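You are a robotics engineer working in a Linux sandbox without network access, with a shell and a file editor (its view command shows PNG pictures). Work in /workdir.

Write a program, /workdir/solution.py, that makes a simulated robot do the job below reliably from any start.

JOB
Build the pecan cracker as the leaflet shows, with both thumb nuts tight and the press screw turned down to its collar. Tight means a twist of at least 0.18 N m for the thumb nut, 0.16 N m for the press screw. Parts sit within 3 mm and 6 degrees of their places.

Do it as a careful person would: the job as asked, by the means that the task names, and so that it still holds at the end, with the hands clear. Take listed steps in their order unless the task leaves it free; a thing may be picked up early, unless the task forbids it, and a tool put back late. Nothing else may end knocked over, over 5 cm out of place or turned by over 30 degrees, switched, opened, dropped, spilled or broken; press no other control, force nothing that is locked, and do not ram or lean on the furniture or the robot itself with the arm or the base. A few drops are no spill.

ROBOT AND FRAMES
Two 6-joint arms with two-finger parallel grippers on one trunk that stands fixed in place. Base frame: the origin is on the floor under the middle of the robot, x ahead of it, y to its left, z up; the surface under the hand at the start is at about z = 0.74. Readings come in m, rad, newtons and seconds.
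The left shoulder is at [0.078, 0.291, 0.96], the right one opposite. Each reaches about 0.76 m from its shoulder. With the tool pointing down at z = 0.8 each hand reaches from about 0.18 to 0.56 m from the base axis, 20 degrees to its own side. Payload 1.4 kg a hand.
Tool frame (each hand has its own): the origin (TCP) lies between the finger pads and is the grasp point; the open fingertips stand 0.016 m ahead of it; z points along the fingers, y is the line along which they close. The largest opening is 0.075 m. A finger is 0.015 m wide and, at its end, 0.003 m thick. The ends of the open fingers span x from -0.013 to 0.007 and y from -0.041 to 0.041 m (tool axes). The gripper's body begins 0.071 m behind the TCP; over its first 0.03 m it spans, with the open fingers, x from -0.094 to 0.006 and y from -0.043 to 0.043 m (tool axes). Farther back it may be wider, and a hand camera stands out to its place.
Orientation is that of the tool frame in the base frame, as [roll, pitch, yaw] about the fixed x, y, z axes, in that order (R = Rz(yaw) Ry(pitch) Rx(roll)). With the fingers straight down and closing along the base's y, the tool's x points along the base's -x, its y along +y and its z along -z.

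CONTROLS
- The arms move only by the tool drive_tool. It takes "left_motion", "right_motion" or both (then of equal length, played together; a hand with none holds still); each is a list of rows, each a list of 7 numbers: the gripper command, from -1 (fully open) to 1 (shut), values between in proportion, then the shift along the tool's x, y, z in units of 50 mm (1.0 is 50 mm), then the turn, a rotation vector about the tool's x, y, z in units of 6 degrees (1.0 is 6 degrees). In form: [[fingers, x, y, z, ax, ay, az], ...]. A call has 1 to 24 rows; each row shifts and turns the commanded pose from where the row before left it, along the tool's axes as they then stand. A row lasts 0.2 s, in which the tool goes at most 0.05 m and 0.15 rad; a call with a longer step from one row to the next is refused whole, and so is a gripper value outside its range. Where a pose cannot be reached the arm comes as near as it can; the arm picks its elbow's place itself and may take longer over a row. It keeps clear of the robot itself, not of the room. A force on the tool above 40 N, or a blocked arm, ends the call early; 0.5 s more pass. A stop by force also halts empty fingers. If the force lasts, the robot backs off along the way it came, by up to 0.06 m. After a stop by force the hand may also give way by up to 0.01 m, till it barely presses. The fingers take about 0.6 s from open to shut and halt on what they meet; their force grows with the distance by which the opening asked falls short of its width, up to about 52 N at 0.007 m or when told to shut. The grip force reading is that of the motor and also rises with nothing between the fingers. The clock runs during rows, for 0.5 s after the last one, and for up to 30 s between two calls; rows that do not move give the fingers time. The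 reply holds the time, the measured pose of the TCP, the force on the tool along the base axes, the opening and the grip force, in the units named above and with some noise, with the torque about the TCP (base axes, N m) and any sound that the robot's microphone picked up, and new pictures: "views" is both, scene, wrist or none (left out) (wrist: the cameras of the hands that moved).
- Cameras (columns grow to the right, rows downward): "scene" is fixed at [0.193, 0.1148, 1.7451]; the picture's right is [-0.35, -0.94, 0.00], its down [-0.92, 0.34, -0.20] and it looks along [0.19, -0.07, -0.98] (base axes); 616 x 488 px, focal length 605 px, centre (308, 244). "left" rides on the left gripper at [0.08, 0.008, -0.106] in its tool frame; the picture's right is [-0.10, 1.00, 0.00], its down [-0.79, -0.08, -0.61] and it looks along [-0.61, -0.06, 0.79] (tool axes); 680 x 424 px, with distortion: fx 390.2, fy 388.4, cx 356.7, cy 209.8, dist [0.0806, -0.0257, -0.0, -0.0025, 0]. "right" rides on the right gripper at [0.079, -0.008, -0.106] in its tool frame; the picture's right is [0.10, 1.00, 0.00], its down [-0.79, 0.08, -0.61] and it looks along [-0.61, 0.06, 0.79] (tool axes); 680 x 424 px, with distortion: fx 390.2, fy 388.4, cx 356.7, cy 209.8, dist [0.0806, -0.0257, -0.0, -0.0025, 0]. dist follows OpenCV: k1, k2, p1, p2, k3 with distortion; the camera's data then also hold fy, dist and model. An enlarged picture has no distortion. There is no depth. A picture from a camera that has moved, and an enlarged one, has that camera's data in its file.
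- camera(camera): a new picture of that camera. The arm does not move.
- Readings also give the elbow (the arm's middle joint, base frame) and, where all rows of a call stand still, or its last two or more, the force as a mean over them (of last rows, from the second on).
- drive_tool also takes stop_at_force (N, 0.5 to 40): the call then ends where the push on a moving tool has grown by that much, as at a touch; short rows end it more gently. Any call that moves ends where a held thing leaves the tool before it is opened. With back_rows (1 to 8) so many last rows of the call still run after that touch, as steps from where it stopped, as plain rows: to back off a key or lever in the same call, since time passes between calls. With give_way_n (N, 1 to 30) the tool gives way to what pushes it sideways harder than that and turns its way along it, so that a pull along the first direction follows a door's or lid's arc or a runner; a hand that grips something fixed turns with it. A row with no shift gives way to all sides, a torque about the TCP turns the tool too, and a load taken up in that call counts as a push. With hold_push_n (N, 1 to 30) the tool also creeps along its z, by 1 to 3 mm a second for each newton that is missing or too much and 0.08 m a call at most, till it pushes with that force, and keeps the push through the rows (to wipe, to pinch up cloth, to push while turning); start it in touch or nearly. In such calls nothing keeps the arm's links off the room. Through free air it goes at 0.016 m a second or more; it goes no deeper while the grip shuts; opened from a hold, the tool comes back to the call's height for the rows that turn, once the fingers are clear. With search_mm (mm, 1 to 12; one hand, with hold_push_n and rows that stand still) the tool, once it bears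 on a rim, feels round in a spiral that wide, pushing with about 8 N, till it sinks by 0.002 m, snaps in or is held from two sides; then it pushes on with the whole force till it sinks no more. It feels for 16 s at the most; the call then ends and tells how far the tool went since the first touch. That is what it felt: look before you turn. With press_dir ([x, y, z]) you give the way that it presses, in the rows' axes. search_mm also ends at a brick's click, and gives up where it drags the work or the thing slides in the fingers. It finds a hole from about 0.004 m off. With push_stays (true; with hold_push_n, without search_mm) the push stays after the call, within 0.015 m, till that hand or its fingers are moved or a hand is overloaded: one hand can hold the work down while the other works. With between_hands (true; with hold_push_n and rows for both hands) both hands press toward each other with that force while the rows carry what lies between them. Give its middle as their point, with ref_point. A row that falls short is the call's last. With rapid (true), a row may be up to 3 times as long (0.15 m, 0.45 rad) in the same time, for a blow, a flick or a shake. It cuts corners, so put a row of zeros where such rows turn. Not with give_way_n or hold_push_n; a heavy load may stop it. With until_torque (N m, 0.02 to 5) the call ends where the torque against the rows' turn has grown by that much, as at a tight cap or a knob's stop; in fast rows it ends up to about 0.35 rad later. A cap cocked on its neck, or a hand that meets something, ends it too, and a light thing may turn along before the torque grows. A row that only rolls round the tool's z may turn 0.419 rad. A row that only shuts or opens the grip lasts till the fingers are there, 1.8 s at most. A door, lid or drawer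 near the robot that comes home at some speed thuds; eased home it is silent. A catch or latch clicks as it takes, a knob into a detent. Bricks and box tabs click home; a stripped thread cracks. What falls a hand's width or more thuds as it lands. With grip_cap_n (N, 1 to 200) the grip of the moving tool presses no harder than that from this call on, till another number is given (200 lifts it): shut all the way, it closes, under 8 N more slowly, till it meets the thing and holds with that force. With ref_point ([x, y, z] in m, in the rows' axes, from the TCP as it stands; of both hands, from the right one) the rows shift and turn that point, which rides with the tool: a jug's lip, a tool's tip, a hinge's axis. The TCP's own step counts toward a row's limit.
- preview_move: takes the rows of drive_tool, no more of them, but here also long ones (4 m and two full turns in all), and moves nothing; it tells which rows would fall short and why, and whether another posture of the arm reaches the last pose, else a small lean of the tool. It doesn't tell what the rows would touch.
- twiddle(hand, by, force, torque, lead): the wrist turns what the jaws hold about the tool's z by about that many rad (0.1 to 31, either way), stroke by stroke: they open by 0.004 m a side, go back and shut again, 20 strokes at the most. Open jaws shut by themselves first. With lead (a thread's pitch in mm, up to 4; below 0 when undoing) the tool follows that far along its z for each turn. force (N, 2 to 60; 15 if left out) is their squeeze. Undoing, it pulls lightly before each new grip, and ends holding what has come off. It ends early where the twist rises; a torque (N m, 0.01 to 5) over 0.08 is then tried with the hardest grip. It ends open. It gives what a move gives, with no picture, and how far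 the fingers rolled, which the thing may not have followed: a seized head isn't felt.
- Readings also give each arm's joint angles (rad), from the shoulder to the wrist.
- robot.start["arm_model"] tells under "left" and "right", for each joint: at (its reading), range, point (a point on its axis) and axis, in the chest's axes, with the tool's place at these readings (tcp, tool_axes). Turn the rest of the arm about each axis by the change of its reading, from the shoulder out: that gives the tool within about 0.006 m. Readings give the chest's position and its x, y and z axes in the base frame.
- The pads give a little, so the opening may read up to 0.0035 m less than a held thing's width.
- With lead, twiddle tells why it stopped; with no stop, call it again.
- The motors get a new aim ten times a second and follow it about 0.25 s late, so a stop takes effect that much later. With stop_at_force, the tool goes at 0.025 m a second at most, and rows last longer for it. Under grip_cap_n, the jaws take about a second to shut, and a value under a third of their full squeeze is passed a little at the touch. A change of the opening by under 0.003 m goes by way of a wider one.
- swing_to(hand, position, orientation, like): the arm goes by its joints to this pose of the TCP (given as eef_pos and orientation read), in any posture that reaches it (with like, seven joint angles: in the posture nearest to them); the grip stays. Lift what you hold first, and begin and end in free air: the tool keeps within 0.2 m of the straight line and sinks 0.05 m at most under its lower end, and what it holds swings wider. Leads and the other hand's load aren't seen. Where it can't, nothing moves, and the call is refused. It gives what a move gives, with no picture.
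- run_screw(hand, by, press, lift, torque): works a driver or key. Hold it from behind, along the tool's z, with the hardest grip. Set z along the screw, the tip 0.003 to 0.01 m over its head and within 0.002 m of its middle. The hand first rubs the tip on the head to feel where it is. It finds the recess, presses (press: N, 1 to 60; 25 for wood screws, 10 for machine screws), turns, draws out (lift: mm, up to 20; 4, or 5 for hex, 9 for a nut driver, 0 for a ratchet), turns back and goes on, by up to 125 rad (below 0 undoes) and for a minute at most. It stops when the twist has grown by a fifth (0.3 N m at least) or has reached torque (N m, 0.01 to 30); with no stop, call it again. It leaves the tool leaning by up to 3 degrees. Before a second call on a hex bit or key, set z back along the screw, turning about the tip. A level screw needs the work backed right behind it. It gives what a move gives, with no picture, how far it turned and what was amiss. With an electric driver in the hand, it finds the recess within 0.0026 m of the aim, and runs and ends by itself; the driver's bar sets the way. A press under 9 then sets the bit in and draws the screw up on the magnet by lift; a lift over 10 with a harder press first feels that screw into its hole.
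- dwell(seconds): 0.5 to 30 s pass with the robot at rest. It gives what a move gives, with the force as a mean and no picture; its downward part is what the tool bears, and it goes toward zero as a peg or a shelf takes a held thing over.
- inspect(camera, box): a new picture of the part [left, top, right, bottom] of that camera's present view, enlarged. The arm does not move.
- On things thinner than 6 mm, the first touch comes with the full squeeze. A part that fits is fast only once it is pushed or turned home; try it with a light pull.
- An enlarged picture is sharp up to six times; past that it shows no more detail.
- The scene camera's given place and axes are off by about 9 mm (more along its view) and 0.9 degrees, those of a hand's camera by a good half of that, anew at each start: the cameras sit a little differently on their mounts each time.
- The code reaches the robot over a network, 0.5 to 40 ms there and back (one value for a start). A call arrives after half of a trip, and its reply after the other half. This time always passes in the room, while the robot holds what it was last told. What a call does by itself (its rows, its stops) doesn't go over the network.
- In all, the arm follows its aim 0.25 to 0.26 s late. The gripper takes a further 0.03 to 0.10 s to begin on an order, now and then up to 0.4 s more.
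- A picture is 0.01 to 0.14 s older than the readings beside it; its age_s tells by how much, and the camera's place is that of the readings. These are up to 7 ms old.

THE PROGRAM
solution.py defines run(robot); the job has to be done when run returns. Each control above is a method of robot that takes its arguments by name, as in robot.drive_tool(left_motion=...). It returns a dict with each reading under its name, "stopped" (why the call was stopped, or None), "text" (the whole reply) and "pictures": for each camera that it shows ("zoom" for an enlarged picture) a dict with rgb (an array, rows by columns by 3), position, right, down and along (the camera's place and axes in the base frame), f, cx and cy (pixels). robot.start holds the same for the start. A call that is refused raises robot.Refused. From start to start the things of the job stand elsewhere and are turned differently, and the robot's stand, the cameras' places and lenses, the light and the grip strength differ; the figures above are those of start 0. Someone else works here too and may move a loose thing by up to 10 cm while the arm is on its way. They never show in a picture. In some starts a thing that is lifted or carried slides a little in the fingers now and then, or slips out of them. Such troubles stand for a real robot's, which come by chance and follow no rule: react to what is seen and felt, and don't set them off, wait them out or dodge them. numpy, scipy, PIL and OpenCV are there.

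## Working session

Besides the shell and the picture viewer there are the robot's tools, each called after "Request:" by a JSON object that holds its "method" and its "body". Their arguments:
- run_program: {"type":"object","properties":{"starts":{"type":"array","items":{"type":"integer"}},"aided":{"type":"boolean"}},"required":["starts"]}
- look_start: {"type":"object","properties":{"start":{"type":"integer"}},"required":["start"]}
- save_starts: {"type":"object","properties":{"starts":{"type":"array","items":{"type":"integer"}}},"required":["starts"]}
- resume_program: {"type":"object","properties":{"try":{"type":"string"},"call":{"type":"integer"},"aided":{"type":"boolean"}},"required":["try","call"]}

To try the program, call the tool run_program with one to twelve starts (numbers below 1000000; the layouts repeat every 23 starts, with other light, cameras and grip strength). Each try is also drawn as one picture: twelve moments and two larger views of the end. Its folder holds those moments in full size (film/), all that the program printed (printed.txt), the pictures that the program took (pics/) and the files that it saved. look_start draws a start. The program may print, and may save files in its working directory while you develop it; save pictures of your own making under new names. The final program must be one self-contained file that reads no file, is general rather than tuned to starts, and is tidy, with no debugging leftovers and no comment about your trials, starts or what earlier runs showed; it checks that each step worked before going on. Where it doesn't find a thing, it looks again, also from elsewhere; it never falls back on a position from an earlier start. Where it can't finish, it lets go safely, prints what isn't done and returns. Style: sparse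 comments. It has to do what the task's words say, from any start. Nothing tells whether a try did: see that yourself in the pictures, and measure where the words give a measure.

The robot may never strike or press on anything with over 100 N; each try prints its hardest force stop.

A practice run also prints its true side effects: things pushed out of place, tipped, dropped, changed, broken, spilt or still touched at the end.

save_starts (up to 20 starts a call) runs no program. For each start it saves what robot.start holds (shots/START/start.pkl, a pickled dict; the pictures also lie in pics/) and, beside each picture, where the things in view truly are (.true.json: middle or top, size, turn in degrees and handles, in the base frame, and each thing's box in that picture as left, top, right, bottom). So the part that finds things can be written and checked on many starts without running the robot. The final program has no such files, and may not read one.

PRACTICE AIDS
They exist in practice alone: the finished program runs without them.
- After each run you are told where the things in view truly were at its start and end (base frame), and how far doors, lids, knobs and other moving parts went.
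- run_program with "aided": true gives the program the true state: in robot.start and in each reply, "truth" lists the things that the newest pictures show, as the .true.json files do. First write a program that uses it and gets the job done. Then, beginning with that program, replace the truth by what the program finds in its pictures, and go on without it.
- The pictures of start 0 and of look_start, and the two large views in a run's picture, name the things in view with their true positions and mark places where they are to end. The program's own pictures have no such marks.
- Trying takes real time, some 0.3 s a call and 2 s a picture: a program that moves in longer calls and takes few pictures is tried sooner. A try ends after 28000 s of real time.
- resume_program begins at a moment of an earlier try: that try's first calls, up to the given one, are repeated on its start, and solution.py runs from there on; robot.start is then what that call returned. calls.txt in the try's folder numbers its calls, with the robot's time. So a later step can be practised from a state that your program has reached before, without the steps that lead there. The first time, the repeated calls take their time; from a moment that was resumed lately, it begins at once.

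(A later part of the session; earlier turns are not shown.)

```bash
cd /workdir/dev; cat d_plan.py
```

```text
# ---------------------------------------------------------------- the room and the choice of grips

@dataclass(eq=False)
class Thing:
    shape: type
    pose: np.ndarray
    eye: Eye = None

    @property
    def error(self):
        return self.eye.ERROR

    @property
    def middle(self):
        return waist(self.shape, self.pose)

    @property
    def stands(self):
        return tilt_of(self.pose) < 0.1


class Trunk:
    """The robot's own deck and shoulder, about the point under a shoulder."""
    solids = [box(0.25, 0.8, 0.7, 0.858, -0.145), can(0.06, 0.86, 1.0)]


def hand_balls(width):
    """Balls (x, y, z, radius) that cover the hand and its camera, in the tool's frame."""
    balls = [(0.087, 0, -0.114, 0.017)] + [(-0.044, 0, z, 0.034) for z in (-0.12, -0.16, -0.2)]
    for z, front in ((0.016, -0.007), (0.005, -0.018), (-0.01, -0.035), (-0.025, -0.06), (-0.04, -0.085),
                     (-0.057, -0.094), (-0.09, -0.094)):
        outer = width / 2 + min(0.009 - 0.316 * z, 0.028)
        across = np.linspace(0, outer, 5) if z == -0.057 else (width / 2, outer)
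        balls += [(x, s * y, z, 0) for x in np.linspace(front, 0.0065, 2 + int(-front / 0.012)) for y in across for s in (-1, 1)]
    return np.array(balls)


class Room:
    """What stands where. Fitted parts are kept in the base's frame, loose things in the room's.
    Strays are shapes that may have fallen, and so may lie anywhere and anyhow."""
    XS, YS = np.arange(0.46, 0.8, 0.01), np.arange(-0.5, 0.6, 0.01)

    def __init__(self, belief):
        self.belief, self.loose, self.fitted, self.has_base = belief, [], [], False
        self.strays = set()
        self.bare = self.pale = np.zeros((len(self.YS), len(self.XS)), bool)
        self.wall = np.full(len(self.YS), 2.0)

    def parts(self, without=None):
        return [(t.shape, self.belief.base() @ t.pose) for t in self.fitted if t is not without]

    def cracker(self, without=None):
        return [(Base, self.belief.base())] * self.has_base + self.parts(without)

    def standing(self, without=None):
        return self.cracker(without) + [(t.shape, t.pose) for t in self.loose if t is not without]

    def around(self, arm, without=None):
        return self.standing(without) + [(Trunk, shift(*arm.shoulder))]

    def hides(self, arm, T, point, without=None):
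        """Whether something stands between a point and the camera of a hand at T."""
        lens = apply(T, arm.mount[:3, 3])
        return any(crosses(apply(inv(pose), [point + 0.25 * (lens - point)]), apply(inv(pose), lens), solid, 0.01)[0]
                   for shape, pose in self.around(arm, without) for solid in shape.solids)

    def top(self):
        return max([self.belief.table + Base.height] + [highest(*thing) for thing in self.standing()])

    def all(self, shape):
        return [t for t in self.loose if t.shape is shape]

    def seated(self, shape, x):
        return next((t for t in self.fitted if t.shape is shape and abs(t.pose[0, 3] - x) < 0.01), None)

    def missing(self, shape):
        return (2 if shape is Nut else 1) - sum(t.shape is shape for t in self.fitted) - (shape is Base and self.has_base)

    def enter(self, thing):
        """Notes a thing, in place of what was thought to be there and of its own older sightings."""
        def apart(other):
            return norm(other.pose[:2, 3] - thing.pose[:2, 3])
        self.loose = [t for t in self.loose if apart(t) > 0.015 + t.error]
        same = self.all(thing.shape)
        if same and len(same) >= self.missing(thing.shape):
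            self.loose.remove(min(same, key=apart))
        self.loose.append(thing)

    def explains(self, shapes, guess, eye):
        """Whether a suspect is just a thing that is known as well or better, a piece of one, or print on the leaflet."""
        lens, point = eye.camera()[:3, 3], waist(shapes[0], guess)
        for t in self.loose:
            apart = norm(in_line(lens, point, t.middle[2]) - t.middle)
            if t.shape in shapes and t.error <= eye.ERROR and apart < 0.6 * t.shape.radius + eye.ERROR / 2:
                return True
            if t.shape is Bridge and Nut in shapes and apart < 0.02:
                return True
        if self.strays & set(shapes):
            return point[0] > np.interp(point[1], self.YS, self.wall) + 0.02
        return self.has_base and self.off_base(point) < 0

    def off_base(self, point):
        return distance(apply(inv(self.belief.base()), [point]) * [1, 1, 0] + 0.008 * UP, Base.solids[0])[0]

    def guesses(self, shape, lens, point):
        """The poses that a stray may have if it is seen in line with a point."""
        return [(shape, pose) for z in {0, Base.PLATE, shape.REST}
                if not z or self.off_base(in_line(lens, point, self.belief.table + z + shape.WAIST)) < 0.03
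                for pose in lies(shape, shape.LIES, lens, point, self.belief.table + z)]

    def note_ground(self, colours):
        """Far table that shows paper and never wood lies behind the foot of the leaflet."""
        cells = np.stack(np.broadcast_arrays(self.XS, self.YS[:, None], colours.table), -1)
        self.bare, self.pale = self.bare | colours.at(colours.wood, cells), self.pale | colours.at(colours.pale, cells)
        covered = grow(opened(self.pale & ~self.bare, 3), 3)
        self.wall = np.where(covered.any(1), self.XS[covered.argmax(1)], 2.0)

    def nearness(self, arm, X, radii=0, without=None):
        """A cost for how near some balls come to anything; infinite where they would touch."""
        cost = 0.0
        for shape, pose in self.around(arm, without):
            if shape is Trunk or norm(pose[:2, 3] - X[:, :2].mean(0)) < 0.2 + shape.radius:
                P = apply(inv(pose), X)
                for solid in shape.solids:
                    free = np.min(distance(P, solid) - radii)
                    if free < 0.001:
                        return np.inf
                    cost += (0.018 / (free + 0.005)) ** 2
        face = np.interp(X[:, 1], self.YS, self.wall) + 0.36 * (X[:, 2] - self.belief.table)
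        return cost + min(max(np.max(X[:, 0] + radii - face) + 0.02, 0) / 0.012, 3) ** 2

    def crowding(self, arm, T, balls, without=None):
        """A cost for a pose of the hand."""
        X = apply(T, balls[:, :3])
        if np.min(X[:, 2] - balls[:, 3] + 0.05 * balls[:, 2]) < self.belief.table + 0.002:
            return np.inf
        return self.nearness(arm, X, balls[:, 3], without) + 2.0 * self.hides(arm, T, T[:3, 3], without)

    def free_spots(self):
        """Places on the table where a part can be put down; first those that are roomy and between the arms."""
        def merit(spot):
            return min(0.11, *(norm(spot[:2] - pose[:2, 3]) - shape.radius for shape, pose in self.standing())) - 0.2 * abs(spot[1])
        spots = [np.array([x, y, self.belief.table]) for x in (0.3, 0.34, 0.38, 0.42) for y in np.arange(-0.18, 0.33, 0.04)]
        return sorted(spots, key=merit, reverse=True)


def bearing(arm, point):
    return math.atan2(point[1] - arm.shoulder[1], point[0] - arm.shoulder[0])


def grip_pose(shape, pose, heading, pitch):
    """The tool's pose when it holds a part."""
    R, point = hand_axes(heading, pitch), waist(shape, pose)
    low = max(-(R @ [x, 0, 0.007])[2] for x in (-0.007, 0.0065))
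    point[2] = max(point[2], low + (pose[2, 3] + shape.HOLD if tilt_of(pose) < 0.3 else lowest(shape, pose) + 0.004))
    return rigid(R, point - R @ [0, 0, 0.009])


def raised(arm, T, z, reach=np.inf):
    """T lifted to a height and drawn in to a reach, leaning as little as need be."""
    way, out = bearing(arm, T[:3, 3]), min(norm(T[:2, 3] - arm.shoulder), reach)
    place = np.r_[arm.shoulder + out * rz(way)[:2, 0], max(z, T[2, 3])]
    for lean in sorted(np.arange(-0.6, 0.9, 0.05), key=abs):
        U = rigid(rot(-lean * rz(way)[:, 1]) @ T[:3, :3], place)
        if arm.solve(U) is not None:
            return U
    raise Trouble(f'the {arm.side} arm cannot rise there')


def looking(arm, point, R, height):
    """A pose with the given axes whose camera, `height` over a point, sees it below the fingertips."""
    ray = R @ arm.lens()[:3, :3] @ [0, -0.26, 1]
    return rigid(R, point + ray * height / min(ray[2], -0.35) - R @ arm.lens()[:3, 3])


@dataclass
class Grip:
    cost: float
    arm: Arm
    pitch: float
    take: float
    put: float
    sweep: float = 0.0


class Planner:
    """Chooses the arm and the hand's pitch and headings, for carrying a part and for turning it."""
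    STEP = rad(10)
    PITCHES = rad([14, 7, 0, -8, 21, 28, 35, 41])

    def __init__(self, scout):
        self.scout, self.arms, self.room = scout, scout.arms, scout.room

    def cost(self, arm, thing, pose, heading, pitch, balls):
        return self.unease(arm, grip_pose(thing.shape, pose, heading, pitch), balls, thing)

    def unease(self, arm, T, balls, thing=None):
        q = arm.solve(T, 0.1)
        if q is None or arm.solve(shift(z=0.04) @ T, 0.06) is None:
            return np.inf
        spare = np.r_[q - arm.chain.limits[:, 0], arm.chain.limits[:, 1] - q, q[2] - 0.4].min()
        return (self.room.crowding(arm, T, balls, thing) + (0.12 / spare) ** 2
                + 0.15 * wrap(heading_of(T) - bearing(arm, T[:3, 3])) ** 2)

    def lean(self, pitch):
        off = pitch - self.PITCHES[0]
        return 4 * off ** 2 + 60 * max(off, 0) ** 4

    def round(self, arm, pose):
        return bearing(arm, pose[:3, 3]) + self.STEP * np.arange(-11, 12)

    def sweeps(self, arm, thing, pose, pitch):
        """The arcs over which the hand can turn a threaded part: cost, first heading and angle."""
        balls, headings = hand_balls(thing.shape.OPEN - 0.006), self.round(arm, pose)
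        costs = np.array([self.cost(arm, thing, pose, h, pitch, balls) for h in headings])
        return [(costs[i - n:i + 1].max() + 3 * (18 / n - 1), headings[i], n * self.STEP)
                for n in (6, 9, 12, 15, 18) for i in range(n, len(headings))]

    def reachable(self, arm, shape, pose, pitch, *headings):
        self.scout.make_way(arm)
        poses = [grip_pose(shape, pose, h, pitch) for h in headings]
        return arm.passes([arm.solve(T) for T in (raised(arm, poses[0], self.room.top() + 0.05), *poses)])

    def best(self, grips, tests):
        """The cheapest grip that the robot's own check lets pass."""
        verdicts = {}
        for grip in sorted((g for g in grips if g.cost < np.inf), key=lambda g: g.cost):
            for k, (shape, pose, headings) in enumerate(tests(grip)):
                key = k, grip.arm.side, grip.pitch, headings
                if key not in verdicts:
                    verdicts[key] = self.reachable(grip.arm, shape, pose, grip.pitch, *headings)
                if not verdicts[key]:
                    break
            else:
                return grip
            if len(verdicts) > 40:
                break
        return None

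    def grips(self, thing, goal, threads):
        shape, grips = thing.shape, []
        wide, narrow = hand_balls(shape.OPEN), hand_balls(shape.WIDTH + 0.01)
        for arm, pitch in itertools.product(self.arms, self.PITCHES):
            headings = self.round(arm, thing.pose)
            if shape is Screw:
                headings = yaw_of(thing.pose) + shape.period * np.arange(6)
            takes = [(self.cost(arm, thing, thing.pose, h, pitch, wide) + self.lean(pitch), h) for h in headings]
            takes = [take for take in takes if take[0] < np.inf]
            if shape is Bridge:
                for (cost, h), flip in itertools.product(takes, (0, np.pi)):
                    put = h - yaw_of(thing.pose) + yaw_of(goal) + flip
                    cost += self.cost(arm, thing, goal, put, pitch, narrow) + 1.5 * math.cos(put - yaw_of(goal)) ** 2
                    grips.append(Grip(cost, arm, pitch, h, put))
            elif takes:
                puts = self.sweeps(arm, thing, goal, pitch) if threads else [
                    (self.cost(arm, thing, goal, h, pitch, narrow), h, 0) for h in self.round(arm, goal)]
                grips += [Grip(a + b, arm, pitch, take, put, sweep) for a, take in sorted(takes)[:6] for b, put, sweep in sorted(puts)[:8]]
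        return [grip for grip in grips if grip.cost < np.inf]

    def carrying(self, thing, goal, threads):
        return self.best(self.grips(thing, goal, threads),
                         lambda g: [(thing.shape, thing.pose, (g.take,)), (thing.shape, goal, (g.put, g.put - g.sweep))])

    def rightings(self, thing):
        """Grips on a fallen part; good ones let the hand swing it far toward upright."""
        shape, pose, tilt, grips = thing.shape, thing.pose, tilt_of(thing.pose), []
        rolls, balls = shape is Bridge and tilt > 0.6, hand_balls(shape.OPEN)
        least, most = rad([-48, 62] if shape is Screw and tilt < 2 else [-32, 48])
        for arm, pitch in itertools.product(self.arms, rad(np.arange(-32, 49, 8))):
            for heading in self.round(arm, pose):
                ahead, across = rz(heading)[:, :2].T
                skew = abs(across @ pose[:3, 0 if rolls else 2])
                swing = pitch - least if ahead @ pose[:3, 2] < 0 else most - pitch
                if skew < 0.35:
                    cost = self.cost(arm, thing, pose, heading, pitch, balls) + (skew / 0.1) ** 2 + pitch ** 2
                    grips.append(Grip(cost + (4 * pitch ** 2 if rolls else 15 * max(tilt - swing, 0)), arm, pitch, heading, heading))
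        return [grip for grip in grips if grip.cost < np.inf]

    def righting(self, thing):
        grip = self.best(self.rightings(thing), lambda g: [(thing.shape, thing.pose, (g.take,))])
        if not grip:
            raise Trouble(f'the {thing.shape.name} is out of reach')
        return grip

    def place_aside(self, arm):
        """A pose on a free spot for the held part, as near upright as the hand can bring it."""
        shape, tool, balls = arm.holds, arm.pose(), hand_balls(arm.holds.OPEN)
        held, spots = tool @ arm.hold, self.room.free_spots()[:5]
        axis = held[:3, 0] if shape is Bridge and tilt_of(held) > 0.6 else tool[:3, 1]
        turns = sorted((rot(a * axis) @ held[:3, :3] for a in rad(np.arange(-100, 101, 5))), key=tilt_of)
        turns[0] = rot(np.cross(turns[0][:, 2], UP)) @ turns[0] if tilt_of(turns[0]) < 0.35 else turns[0]
        for R in turns:
            if shape is Screw and 0.02 < tilt_of(R) < 1.2:
                continue
            places = [resting(shape, rz(a) @ R, spot) for spot in spots for a in rad(np.arange(0, 360, 20))]
            costs = [self.unease(arm, place @ inv(arm.hold), balls) for place in places]
            costs = [cost + 3 * self.room.nearness(arm, apply(place, corners(shape))) if cost < np.inf else cost
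                     for cost, place in zip(costs, places)]
            if min(costs) < np.inf:
                return places[np.argmin(costs)]
        raise Trouble(f'there is no room to put the {shape.name} down')

    def turning(self, thing, pose):
        grips = [Grip(cost + self.lean(pitch) + 0.5 * arm.parked, arm, pitch, first, first, sweep)
                 for arm, pitch in itertools.product(self.arms, self.PITCHES)
                 for cost, first, sweep in self.sweeps(arm, thing, pose, pitch)
                 if thing.shape is not Screw or abs(wrap(sweep, Screw.period)) < 0.01]
        return self.best(grips, lambda g: [(thing.shape, pose, (g.put, g.put - g.sweep))])
```

```bash
cd /workdir/dev; sed -n 1,270p e_job.py
```

```text
# ---------------------------------------------------------------- finding things

class Scout:
    """Moves the hands through free air and keeps the map of the room true."""
    STANDING = [0.01, 0.01, 0.004, 0.006, 0.006, 0.2]
    FALLEN = [0.005, 0.005, 0.005, 0.2, 0.2, 0.2]
    HELD = [0.003, 0.003, 0.003, 0.05, 0.05, 0.1]
    FITTED = [0.0015, 0.0015, 0.004, 0.03, 0.03, 0.2]
    GOOD = 0.55
    # Survey stations: x, y, z, heading, pitch. The right arm takes their mirror images.
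    TOUR = [(0.34, 0.3, 1.02, -0.5, 0.1), (0.22, 0.3, 0.97, 0, -0.2), (0.22, 0.08, 0.97, 0, -0.2), (0.34, 0.2, 1.02, 0.5, 0.1),
            (0.42, 0.2, 1.02, -1, 0.2), (0.46, 0.1, 1.02, 0, 0.3), (0.46, 0.34, 1.02, 0, 0.3), (0.34, 0.3, 1.02, 1, 0.1)]
    # Calibration views of the base: turn, pitch, side lean.
    DANCE = [(0, 0.15, 0), (-0.6, 0.1, 0.15), (-1.2, 0, -0.2), (-0.4, -0.1, -0.2),
             (0.5, 0.25, 0.2), (1.2, 0, 0.15), (0.6, -0.1, -0.1), (0.1, 0.3, 0)]

    def __init__(self, robot):
        self.rig = Rig(robot)
        self.belief, self.arms = self.rig.belief, list(self.rig.arms.values())
        self.room, self.calibrated = Room(self.belief), []

    def ceiling(self, arm):
        return self.room.top() + Fingers.END + 0.03 + (arm.holds.HOLD if arm.holds else 0)

    def rise(self, arm):
        if arm.pose()[2, 3] < self.ceiling(arm) - 0.008:
            arm.glide(raised(arm, arm.pose(), self.ceiling(arm)), 0.012)

    def fly(self, arm, goal):
        """Goes over everything to a pose, keeping away from the far side of the table."""
        self.rise(arm)
        z, here = self.ceiling(arm), arm.pose()
        stations = [raised(arm, T, z, 0.44) for T in (here, goal) if norm(T[:2, 3] - arm.shoulder) > 0.46
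                    and abs(bearing(arm, goal[:3, 3]) - bearing(arm, here[:3, 3])) > 0.2]
        arm.swing(*(arm.solve(T) for T in (*stations, raised(arm, goal, z))))
        if goal[2, 3] < z and norm(gap(goal, arm.pose())[:2]) < 0.02:
            arm.glide(goal, 0.012)
        if norm(gap(goal, arm.pose())[:3]) > 0.025:
            raise Trouble(f'the {arm.side} arm did not get there')

    def park(self, arm):
        if not arm.parked:
            side = np.sign(arm.shoulder[1])
            self.fly(arm, rigid(hand_axes(0.8 * side), (0.22, 0.47 * side, 0.96)))
            arm.parked = True

    def make_way(self, arm):
        for other in self.arms:
            if other is not arm:
                self.park(other)

    def travel(self, arm, goal):
        self.make_way(arm)
        self.fly(arm, goal)

    def vantage(self, arm, point, heading, without=None):
        """A pose from which the hand's camera has a free view of a point, or None."""
        for turn, pitch in itertools.product((heading, bearing(arm, point), 0), rad([0, 10, -10, 20, -20, 30, 40])):
            R = hand_axes(turn, pitch)
            T = looking(arm, point, R, self.ceiling(arm) + (R @ arm.mount[:3, 3])[2] - point[2])
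            if arm.solve(T) is not None and not self.room.hides(arm, T, point, without):
                return T
        return None

    def overlook(self, arm, point, heading, without=None):
        T = self.vantage(arm, point, heading, without)
        if T is None:
            raise Trouble(f'the {arm.side} hand finds no place to look from')
        self.travel(arm, T)

    def examine(self, eye, view, guesses, spans, spread):
        """Which of the guessed shapes is about at its guessed pose, and where exactly; None if none is."""
        camera, fits = eye.camera(), {}
        for (shape, guess), span in itertools.product(guesses, spans):
            fit = match(view, shape, inv(camera) @ guess, spread, (8, 6, 4, 3, 2), span, None, shape.TURNS[0])
            fits.setdefault(shape, []).append(fit)
        rough = [(shape, fit) for shape, tried in fits.items()
                 for fit in sorted(tried, key=Fit.evidence, reverse=True)[:5 if len(tried) > 9 else 1]]
        shape, fit = max(rough, key=lambda r: r[1].merit())
        if fit.merit() > (0.45 if len(guesses) > 9 else 0.2):
            shape, fit = refine(eye.zoom(view, shape, fit.M), rough, spread)
            if fit.merit() > self.GOOD:
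                return Thing(shape, camera @ fit.M, eye)
        return None

    def identify(self, eye, view, shapes, guess, span, strays=()):
        """Finds a loose thing near a guess; for strays the guess only tells where to look."""
        lens, point = eye.camera()[:3, 3], waist(shapes[0], guess)
        guesses = [g for shape in shapes for g in (self.room.guesses(shape, lens, point) if shape in strays else [(shape, guess)])]
        thing = self.examine(eye, view, guesses, [span], self.FALLEN if len(guesses) > 9 or tilt_of(guess) > 0.1 else self.STANDING)
        if thing and thing.stands:
            thing.pose = shift(*thing.middle) @ rigid(rz(yaw_of(thing.pose)), -thing.shape.WAIST * UP)
        return thing

    def survey(self, eye, view=None):
        """Notes all that a camera sees."""
        room, view = self.room, view or eye.view()
        view.blockers = eye.blockers([(Bush if shape is Bridge else shape, pose) for shape, pose in room.parts()])
        colours = Colours(view, eye.camera(), self.belief.table)
        view.blockers = eye.blockers(room.cracker())
        room.note_ground(colours)
        for shapes, guess in colours.suspects(room.strays):
            shapes = [shape for shape in shapes if room.missing(shape)]
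            if not shapes or room.explains(shapes, guess, eye):
                continue
            thing = Thing(Block, guess, eye) if Block in shapes else self.identify(eye, view, shapes, guess, 0.012, room.strays)
            if thing and thing.shape is Base:
                self.belief.place_base(thing.pose)
                room.has_base = bool(self.sight(eye))
            elif thing:
                room.enter(thing)

    def stations(self, arms):
        """Poses to search from: round the cracker if a part may have fallen there, then all over the table."""
        point = apply(self.belief.base(), 0.06 * UP)
        for arm, turn in itertools.product(arms, (0, -1.3, 1.3) if self.room.has_base and self.room.strays else ()):
            yield arm, self.vantage(arm, point, bearing(arm, point) + turn)
        for arm, (x, y, z, heading, pitch) in itertools.product(arms, self.TOUR):
            side = np.sign(arm.shoulder[1])
            yield arm, rigid(hand_axes(side * heading, pitch), (x, side * y, z))

    def seek(self, found):
        """Looks from one place after another until `found` holds."""
        if not found():
            for arm in self.arms:
                self.park(arm)
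            self.survey(self.rig.scene)
        for arm, T in self.stations([arm for arm in self.arms if arm.holds] or self.arms):
            if found():
                break
            if T is not None:
                self.travel(arm, T)
                self.survey(arm)
        return found()

    def sight(self, eye, view=None):
        """Learns from a picture of the base. Tells whether it was where it should be; None if too little shows."""
        belief, view = self.belief, view or eye.view(self.room.parts())
        M = inv(eye.camera()) @ belief.base()
        doubt = np.sqrt(np.diag(belief.spread(lambda x: untwist(inv(M) @ inv(eye.camera(x)) @ belief.base(x)))))
        if doubt[:3].max() > 0.002:
            fit = match(view, Base, M, [0.01] * 3 + [0.05] * 3, (14, 10, 6, 4, 3, 2, 2), 3 * doubt[:2].max())
        else:
            fit = match(view, Base, M, 4 * doubt, (4, 3, 2, 2))
        if fit.seen < 15 or fit.seen < 40 and fit.score < self.GOOD:
            return None
        noise = np.linalg.inv(fit.info + 100 * np.eye(6)) + np.diag([1e-4] * 3 + [5e-4] * 3) ** 2
        return bool(fit.score > self.GOOD
                    and belief.learn(lambda x: untwist(inv(fit.M) @ inv(eye.camera(x)) @ belief.base(x)), noise, 60))

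    def watch_base(self, arm):
        """Takes a good look at the base, which may have been moved."""
        view = arm.view(self.room.parts())
        if not self.sight(arm, view):
            self.belief.place_base(self.belief.base())
            if not self.sight(arm, view):
                self.room.has_base = False
                raise Trouble('the base is not where it was')
        return view

    def calibrate(self, arm):
        """Looks at the base from several sides, to learn the errors of the joints and the camera."""
        views = []
        for turn, pitch, side in self.DANCE:
            point = apply(self.belief.base(), 0.04 * UP)
            for more in np.arange(0, 0.6, 0.1):
                R = rz(bearing(arm, point)) @ rot([0, -more, 0]) @ hand_axes(turn, pitch, side)
                T = looking(arm, point, R, max(0.25, self.ceiling(arm) + (R @ arm.mount[:3, 3])[2] - point[2]))
                if arm.solve(T) is not None:
                    self.travel(arm, T)
                    views.append(self.watch_base(arm))
                    if len(views) > 3:
                        self.survey(arm, views[-1])
                    break
        if views:
            arm.learn_fingers(views)
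        self.calibrated.append(arm)

    def get_ready(self):
        if not self.seek(lambda: self.room.has_base):
            raise Trouble('the base was not found')
        for arm in sorted(self.arms, key=lambda a: norm(a.shoulder - self.belief.base()[:2, 3])):
            if arm not in self.calibrated:
                self.calibrate(arm)


# ---------------------------------------------------------------- taking and putting down

class Porter(Scout):
    """Finds the loose parts, takes them and puts them down."""

    def __init__(self, robot):
        super().__init__(robot)
        self.planner, self.grip = Planner(self), None

    def confirm(self, arm, thing, heading):
        """Looks at a loose thing and its surroundings from above; it may have been moved."""
        room = self.room
        self.overlook(arm, thing.middle, heading, thing)
        room.loose.remove(thing)
        view = arm.view(room.cracker())
        shapes = [Cup, Nut] if thing.shape in (Cup, Nut) and room.missing(Cup) else [thing.shape]
        seen = self.identify(arm, view, shapes, thing.pose, 0.01 + thing.error, room.strays)
        if seen:
            room.enter(seen)
        self.survey(arm, view)
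        return seen if seen in room.all(thing.shape) else None

    def fetch(self, shape, goal):
        """Takes a part in a grip that can bring it to `goal`, if need be after moving and righting it.
        Returns the grip, or None if the part is there already."""
        for _ in range(8):
            if not self.seek(lambda: self.room.all(shape)):
                self.room.strays.add(shape)
                raise Trouble(f'the {shape.name} was not found')
            thing = min(self.room.all(shape), key=lambda t: norm(t.pose[:2, 3] - goal[:2, 3]))
            grips = self.planner.grips(thing, goal, shape.LEAD) if thing.stands else self.planner.rightings(thing)
            grip = min(grips, key=lambda g: g.cost, default=None)
            arm = grip.arm if grip else min(self.arms, key=lambda a: norm(a.shoulder - thing.pose[:2, 3]))
            thing = self.confirm(arm, thing, grip.take if grip else bearing(arm, thing.pose[:3, 3]))
            if thing and thing.stands and norm(gap(thing.pose, goal)[:3] * [1, 1, 0.5]) < 0.003 and (
                    shape is not Bridge or abs(wrap(yaw_of(inv(goal) @ thing.pose), np.pi)) < 0.04):
                return self.room.loose.remove(thing)
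            grip = thing and thing.stands and self.planner.carrying(thing, goal, shape.LEAD)
            if grip:
                self.pick(thing, grip)
                return grip
            if thing:
                self.pick(thing, self.planner.righting(thing))
                self.set_aside(self.grip.arm)
        raise Trouble(f'no grip on the {shape.name} leads to its place')

    def pick(self, thing, grip):
        arm, shape = grip.arm, thing.shape

        def tool(up):
            flats = wrap(grip.take - yaw_of(thing.pose), shape.period) if shape is Screw and thing.stands else 0
            return shift(z=up) @ grip_pose(shape, thing.pose, grip.take - flats, grip.pitch)

        def hidden(T):
            return self.room.hides(arm, T, thing.middle, thing)

        def look(span):
            seen = self.identify(arm, arm.view(self.room.around(arm, thing)), [shape], thing.pose, span)
            if not seen:
                self.room.loose.remove(thing)
                raise Trouble(f'the {shape.name} is not where it was')
            thing.pose = seen.pose

        clear = highest(shape, thing.pose) - tool(0)[2, 3] + Fingers.END + 0.013
        arm.fingers(shape.OPEN)
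        if thing.eye is not arm or hidden(tool(clear)):
            self.overlook(arm, thing.middle, grip.take, thing)
            look(0.02)
        self.travel(arm, tool(clear))
        if not hidden(tool(clear)):
            look(0.012)
        arm.settle(tool(clear), slack=(0.002, 0.004, 0.03, 0.08), tries=3)
        arm.glide(tool(0.003), 0.006)
        if not hidden(tool(0)):
            look(0)
        if arm.settle(tool(0), slack=(0.0008, 0.0008, 0.01, 0.03), tries=5) > 7:
            raise Trouble(f'the fingers do not get round the {shape.name}')
        arm.fingers(0)
        self.room.loose.remove(thing)
        self.room.strays.add(shape)
        arm.holds, arm.hold, self.grip = shape, inv(arm.pose()) @ thing.pose, grip
        self.check_width(arm, shape)
```

```bash
cd /workdir/dev; sed -n 270,530p e_job.py
```

```text
        self.check_width(arm, shape)
        arm.glide(shift(z=0.03) @ arm.pose(), 0.006)

    def check_width(self, arm, shape):
        if not 0.68 * shape.WIDTH < arm.width < shape.WIDTH + 0.006:
            arm.holds = None
            raise Trouble(f'the {shape.name} is not between the fingers')

    def check_hold(self, arm):
        """Measures how the part sits in the fingers. Tells whether it was seen there."""
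        self.check_width(arm, arm.holds)
        view, tool = arm.view(self.room.standing()), arm.pose()
        view.blockers.pop()
        slid = [(arm.holds, tool @ rigid(rot(turn)) @ arm.hold)
                for turn in 0.15 * np.array([(0, 0, 0), (0, 1, 0), (0, -1, 0), (0, 0, 1), (0, 0, -1)])]
        seen = self.examine(arm, view, slid[:1], [0], self.HELD) or self.examine(arm, view, slid, [0.008], self.HELD)
        if seen:
            arm.hold = inv(tool) @ seen.pose
        return bool(seen)

    def carrying(self, arm, place, heading):
        """The tool's pose that has the held part at a place, turned as far as may be to suit a heading."""
        turn = wrap(heading - heading_of(place @ inv(arm.hold)))
        return place @ rigid(rz(round(turn / np.pi) * np.pi if arm.holds is Bridge else turn)) @ inv(arm.hold)

    def let_go(self, arm, shape):
        arm.anchor()
        arm.holds = None
        arm.fingers(shape.OPEN - 0.006)
        arm.glide(shift(z=0.03) @ arm.pose(), 0.006)

    def set_aside(self, arm):
        """Puts the held part down on a free spot, as near upright as may be."""
        shape, place = arm.holds, self.planner.place_aside(arm)
        self.travel(arm, shift(z=0.02) @ place @ inv(arm.hold))
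        self.check_hold(arm)
        goal = place @ inv(arm.hold)
        arm.glide(arm.hover(goal, 0.008), 0.005)
        arm.settle(arm.hover(goal, 0.005), arm.hold[:3, 3], (0.003, 0.0015, 0.01, 0.05))
        arm.sink(0.008)
        self.room.enter(Thing(shape, arm.pose() @ arm.hold, arm))
        self.let_go(arm, shape)


# ---------------------------------------------------------------- the job

class Job(Porter):
    STEPS = [('the anvil cup in its ring', Cup, 0), ('the bridge on the posts', Bridge, 0),
             ('the first thumb nut tight', Nut, -Base.POST), ('the second thumb nut tight', Nut, Base.POST),
             ('the press screw down to its collar', Screw, 0)]
    CLUTCH = {Nut: 30, Screw: 16}
    IDLE, TIGHT = 0.1, 0.3

    def __init__(self, robot):
        super().__init__(robot)
        self.todo = self.STEPS

    def seat(self, x, z):
        return self.belief.base() @ shift(x, 0, z)

    def height(self, arm):
        return (arm.pose() @ arm.hold)[2, 3] - self.belief.table

    def approach(self, arm, x, heading):
        self.overlook(arm, self.seat(x / 2, 0.06)[:3, 3], heading)
        self.watch_base(arm)

    def insert(self, grip, x):
        """Slides the held part onto the cracker; a threaded one is also started on its thread."""
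        arm, shape = grip.arm, grip.arm.holds

        def tool(z):
            return self.carrying(arm, self.seat(x, z), grip.put)

        self.approach(arm, x, grip.put)
        if not self.check_hold(arm):
            raise Trouble(f'the {shape.name} sits badly in the hand')
        self.travel(arm, tool(shape.TOUCH + 0.02))
        if self.sight(arm) is False:
            raise Trouble('the base is not where it was')
        arm.glide(tool(shape.TOUCH + 0.007), 0.004)
        self.check_hold(arm)
        for _ in range(3):
            self.sight(arm)
            before = arm.q
            miss = arm.settle(arm.hover(tool(shape.TOUCH), 0.004), arm.hold[:3, 3],
                              (0.0005, 0.0012, 0.01, 0.006 if shape is Bridge else 0.05), 5)
            if arm.q is before:
                break
        if miss > 4:
            raise Trouble(f'the {shape.name} does not line up')
        arm.sink(0.008)
        if self.height(arm) < shape.TOUCH - 0.0015:
            arm.glide(tool(shape.REST - 0.0015), 0.002, tool(shape.TOUCH - 0.004), press=2)
        if self.height(arm) > shape.REST + 0.002:
            arm.feel_way_in()
        self.check_width(arm, shape)
        if self.height(arm) > shape.REST + 0.002:
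            raise Trouble(f'the {shape.name} does not slide home')
        seated, arm.holds = tool(shape.REST), None
        self.room.fitted.append(Thing(shape, shift(x, 0, shape.REST)))
        if shape.LEAD and not self.start_thread(arm, seated, self.seat(x, 0)[:3, 3], grip.sweep):
            arm.holds = self.room.fitted.pop().shape
            raise Trouble(f'the thread of the {shape.name} has not taken')
        self.let_go(arm, shape)

    def start_thread(self, arm, tool, pivot, sweep):
        """Turns the gripped part with a light press; a light pull then tells whether the thread has taken."""
        turns = [spun(tool, pivot, -a) for a in np.linspace(0, sweep, math.ceil(sweep / 0.143) + 1)[1:]]
        turns = list(itertools.takewhile(lambda T: arm.solve(T, 0.03) is not None, turns)) or [tool]
        arm.trace(turns, press=4)
        before = self.height(arm)
        arm.glide(shift(z=0.007) @ turns[-1], 0.002, turns[-1])
        if self.height(arm) > before + 0.004:
            return False
        arm.glide(turns[-1], 0.002)
        return True

    def inspect(self, arm, part):
        """Where a fitted part is seen, in the base's frame; None if it does not show."""
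        view = arm.view(self.room.parts())
        self.sight(arm, view)
        view.blockers = arm.blockers(self.room.cracker(part))
        seen = self.examine(arm, view, [(part.shape, self.belief.base() @ part.pose)], [0, 0.006], self.FITTED)
        return inv(self.belief.base()) @ seen.pose if seen else None

    def check_seat(self, arm, part):
        """A part that is seen off its seat counts as loose again."""
        self.overlook(arm, (self.belief.base() @ part.pose)[:3, 3], self.grip.put, part)
        pose = self.inspect(arm, part)
        if pose is not None and (norm(pose[:2, 3]) > 0.003 or pose[2, 3] > part.pose[2, 3] + 0.004 or tilt_of(pose) > rad(5)):
            self.room.fitted.remove(part)
            self.room.enter(Thing(part.shape, upright(self.belief.base() @ pose), arm))
            raise Trouble(f'the {part.shape.name} is not on its seat')

    def tighten(self, part, x):
        """Runs a threaded part down stroke by stroke, in a grip that slips before harm is done."""
        shape = part.shape
        grip = self.planner.turning(part, self.belief.base() @ part.pose)
        if not grip:
            raise Trouble(f'no hand can turn the {shape.name}')
        arm, last, near = grip.arm, grip.put - grip.sweep, False

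        def tool(heading):
            return grip_pose(shape, self.belief.base() @ part.pose, heading, grip.pitch)

        def first():
            flats = yaw_of(self.belief.base() @ part.pose)
            return grip.put + 0.1 - ((grip.put + 0.1 - flats) % shape.period if shape is Screw else 0.1)

        def now():
            return last + grip.sweep / 2 + wrap(heading_of(arm.pose()) - last - grip.sweep / 2)

        def arc_to(heading):
            return [tool(h) for h in np.linspace(now(), heading, math.ceil(abs(heading - now()) / 0.143) + 1)[1:]]

        def look():
            pose = self.inspect(arm, part)
            if pose is not None and norm(pose[:2, 3] - [x, 0]) < 0.003:
                part.pose = upright(pose)

        arm.fingers(shape.OPEN - 0.006)
        self.approach(arm, x, grip.put)
        self.travel(arm, shift(z=0.025) @ tool(first()))
        look()
        arm.glide(tool(first()), 0.005)
        for count in range(round(30 * np.pi / grip.sweep)):
            if near or count % 4 == 1:
                look()
            if count:
                arm.trace(arc_to(first()))
            arm.settle(tool(first()), slack=(0.0012, 0.0012, 0.025, 0.06), tries=3)
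            arm.fingers(0, 200 if near else self.CLUTCH[shape])
            self.check_width(arm, shape)
            start = now()
            if near and self.pull_tight(arm, tool, start):
                self.let_go(arm, shape)
                return look()
            if near:
                near = False
            else:
                free = arm.trace(arc_to(last), 3 * (part.pose[2, 3] > shape.REST - 0.0005), until_torque=0.25)
                near = not free or arm.read('torque')[2] > self.IDLE + 0.13 or part.pose[2, 3] < shape.HOME
            turned = start - now()
            part.pose = part.pose @ rigid(rz(-turned), -shape.LEAD * turned / (2 * np.pi) * UP)
            arm.anchor()
            arm.fingers(shape.OPEN - 0.006)
        raise Trouble(f'the {shape.name} does not come tight')

    def pull_tight(self, arm, tool, start):
        """Turns on in small steps until the twist is well over what is asked."""
        most = 0.0
        for step in range(1, 16):
            arm.trace([tool(start - rad(1.2) * step)])
            most = max(most, arm.read('torque')[2] - self.IDLE)
            if most > self.TIGHT or step > 4 and most < 0.08:
                break
        return most > 0.8 * self.TIGHT

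    def mount(self, shape, x):
        self.get_ready()
        if not self.room.seated(shape, x):
            if self.grip and self.grip.arm.holds or self.fetch(shape, self.seat(x, shape.REST)):
                self.insert(self.grip, x)
                if not shape.LEAD:
                    self.check_seat(self.grip.arm, self.room.seated(shape, x))
            else:
                self.room.fitted.append(Thing(shape, shift(x, 0, shape.REST)))
        self.room.strays.clear()
        if shape.LEAD:
            part = self.room.seated(shape, x)
            self.tighten(part, x)
            if part.pose[2, 3] > shape.HOME + 0.002:
                raise Trouble(f'the {shape.name} binds before it is down')

    def recover(self, arm, keep):
        """Gets a hand back into free air; unless told to keep it, it puts down what it holds."""
        if not arm.parked:
            arm.anchor()
            if arm.holds and arm.width < 0.6 * arm.holds.WIDTH:
                arm.holds = None
            if not arm.holds:
                arm.fingers(min(max(arm.width + 0.014, 0.04), Arm.OPENING))
            self.rise(arm)
        if arm.holds and not keep:
            self.set_aside(arm)

    def attempt(self, step, *arguments):
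        try:
            step(*arguments)
        except (Trouble, self.rig.robot.Refused, np.linalg.LinAlgError) as trouble:
            print(f'Setback: {trouble}')
            return False
        return True

    def build(self):
        setbacks = 0
        while self.todo and setbacks < 6:
            if self.attempt(self.mount, *self.todo[0][1:]):
                self.todo, setbacks = self.todo[1:], 0
            else:
                setbacks += 1
                for arm in self.arms:
                    self.attempt(self.recover, arm, setbacks % 3 > 0)
        for arm in self.arms:
            self.attempt(self.park, arm)
        if self.todo:
            print('Not done: ' + ', '.join(step[0] for step in self.todo))


def run(robot):
    job = Job(robot)
    for arm in job.arms:
        arm.anchor()
    job.build()
```

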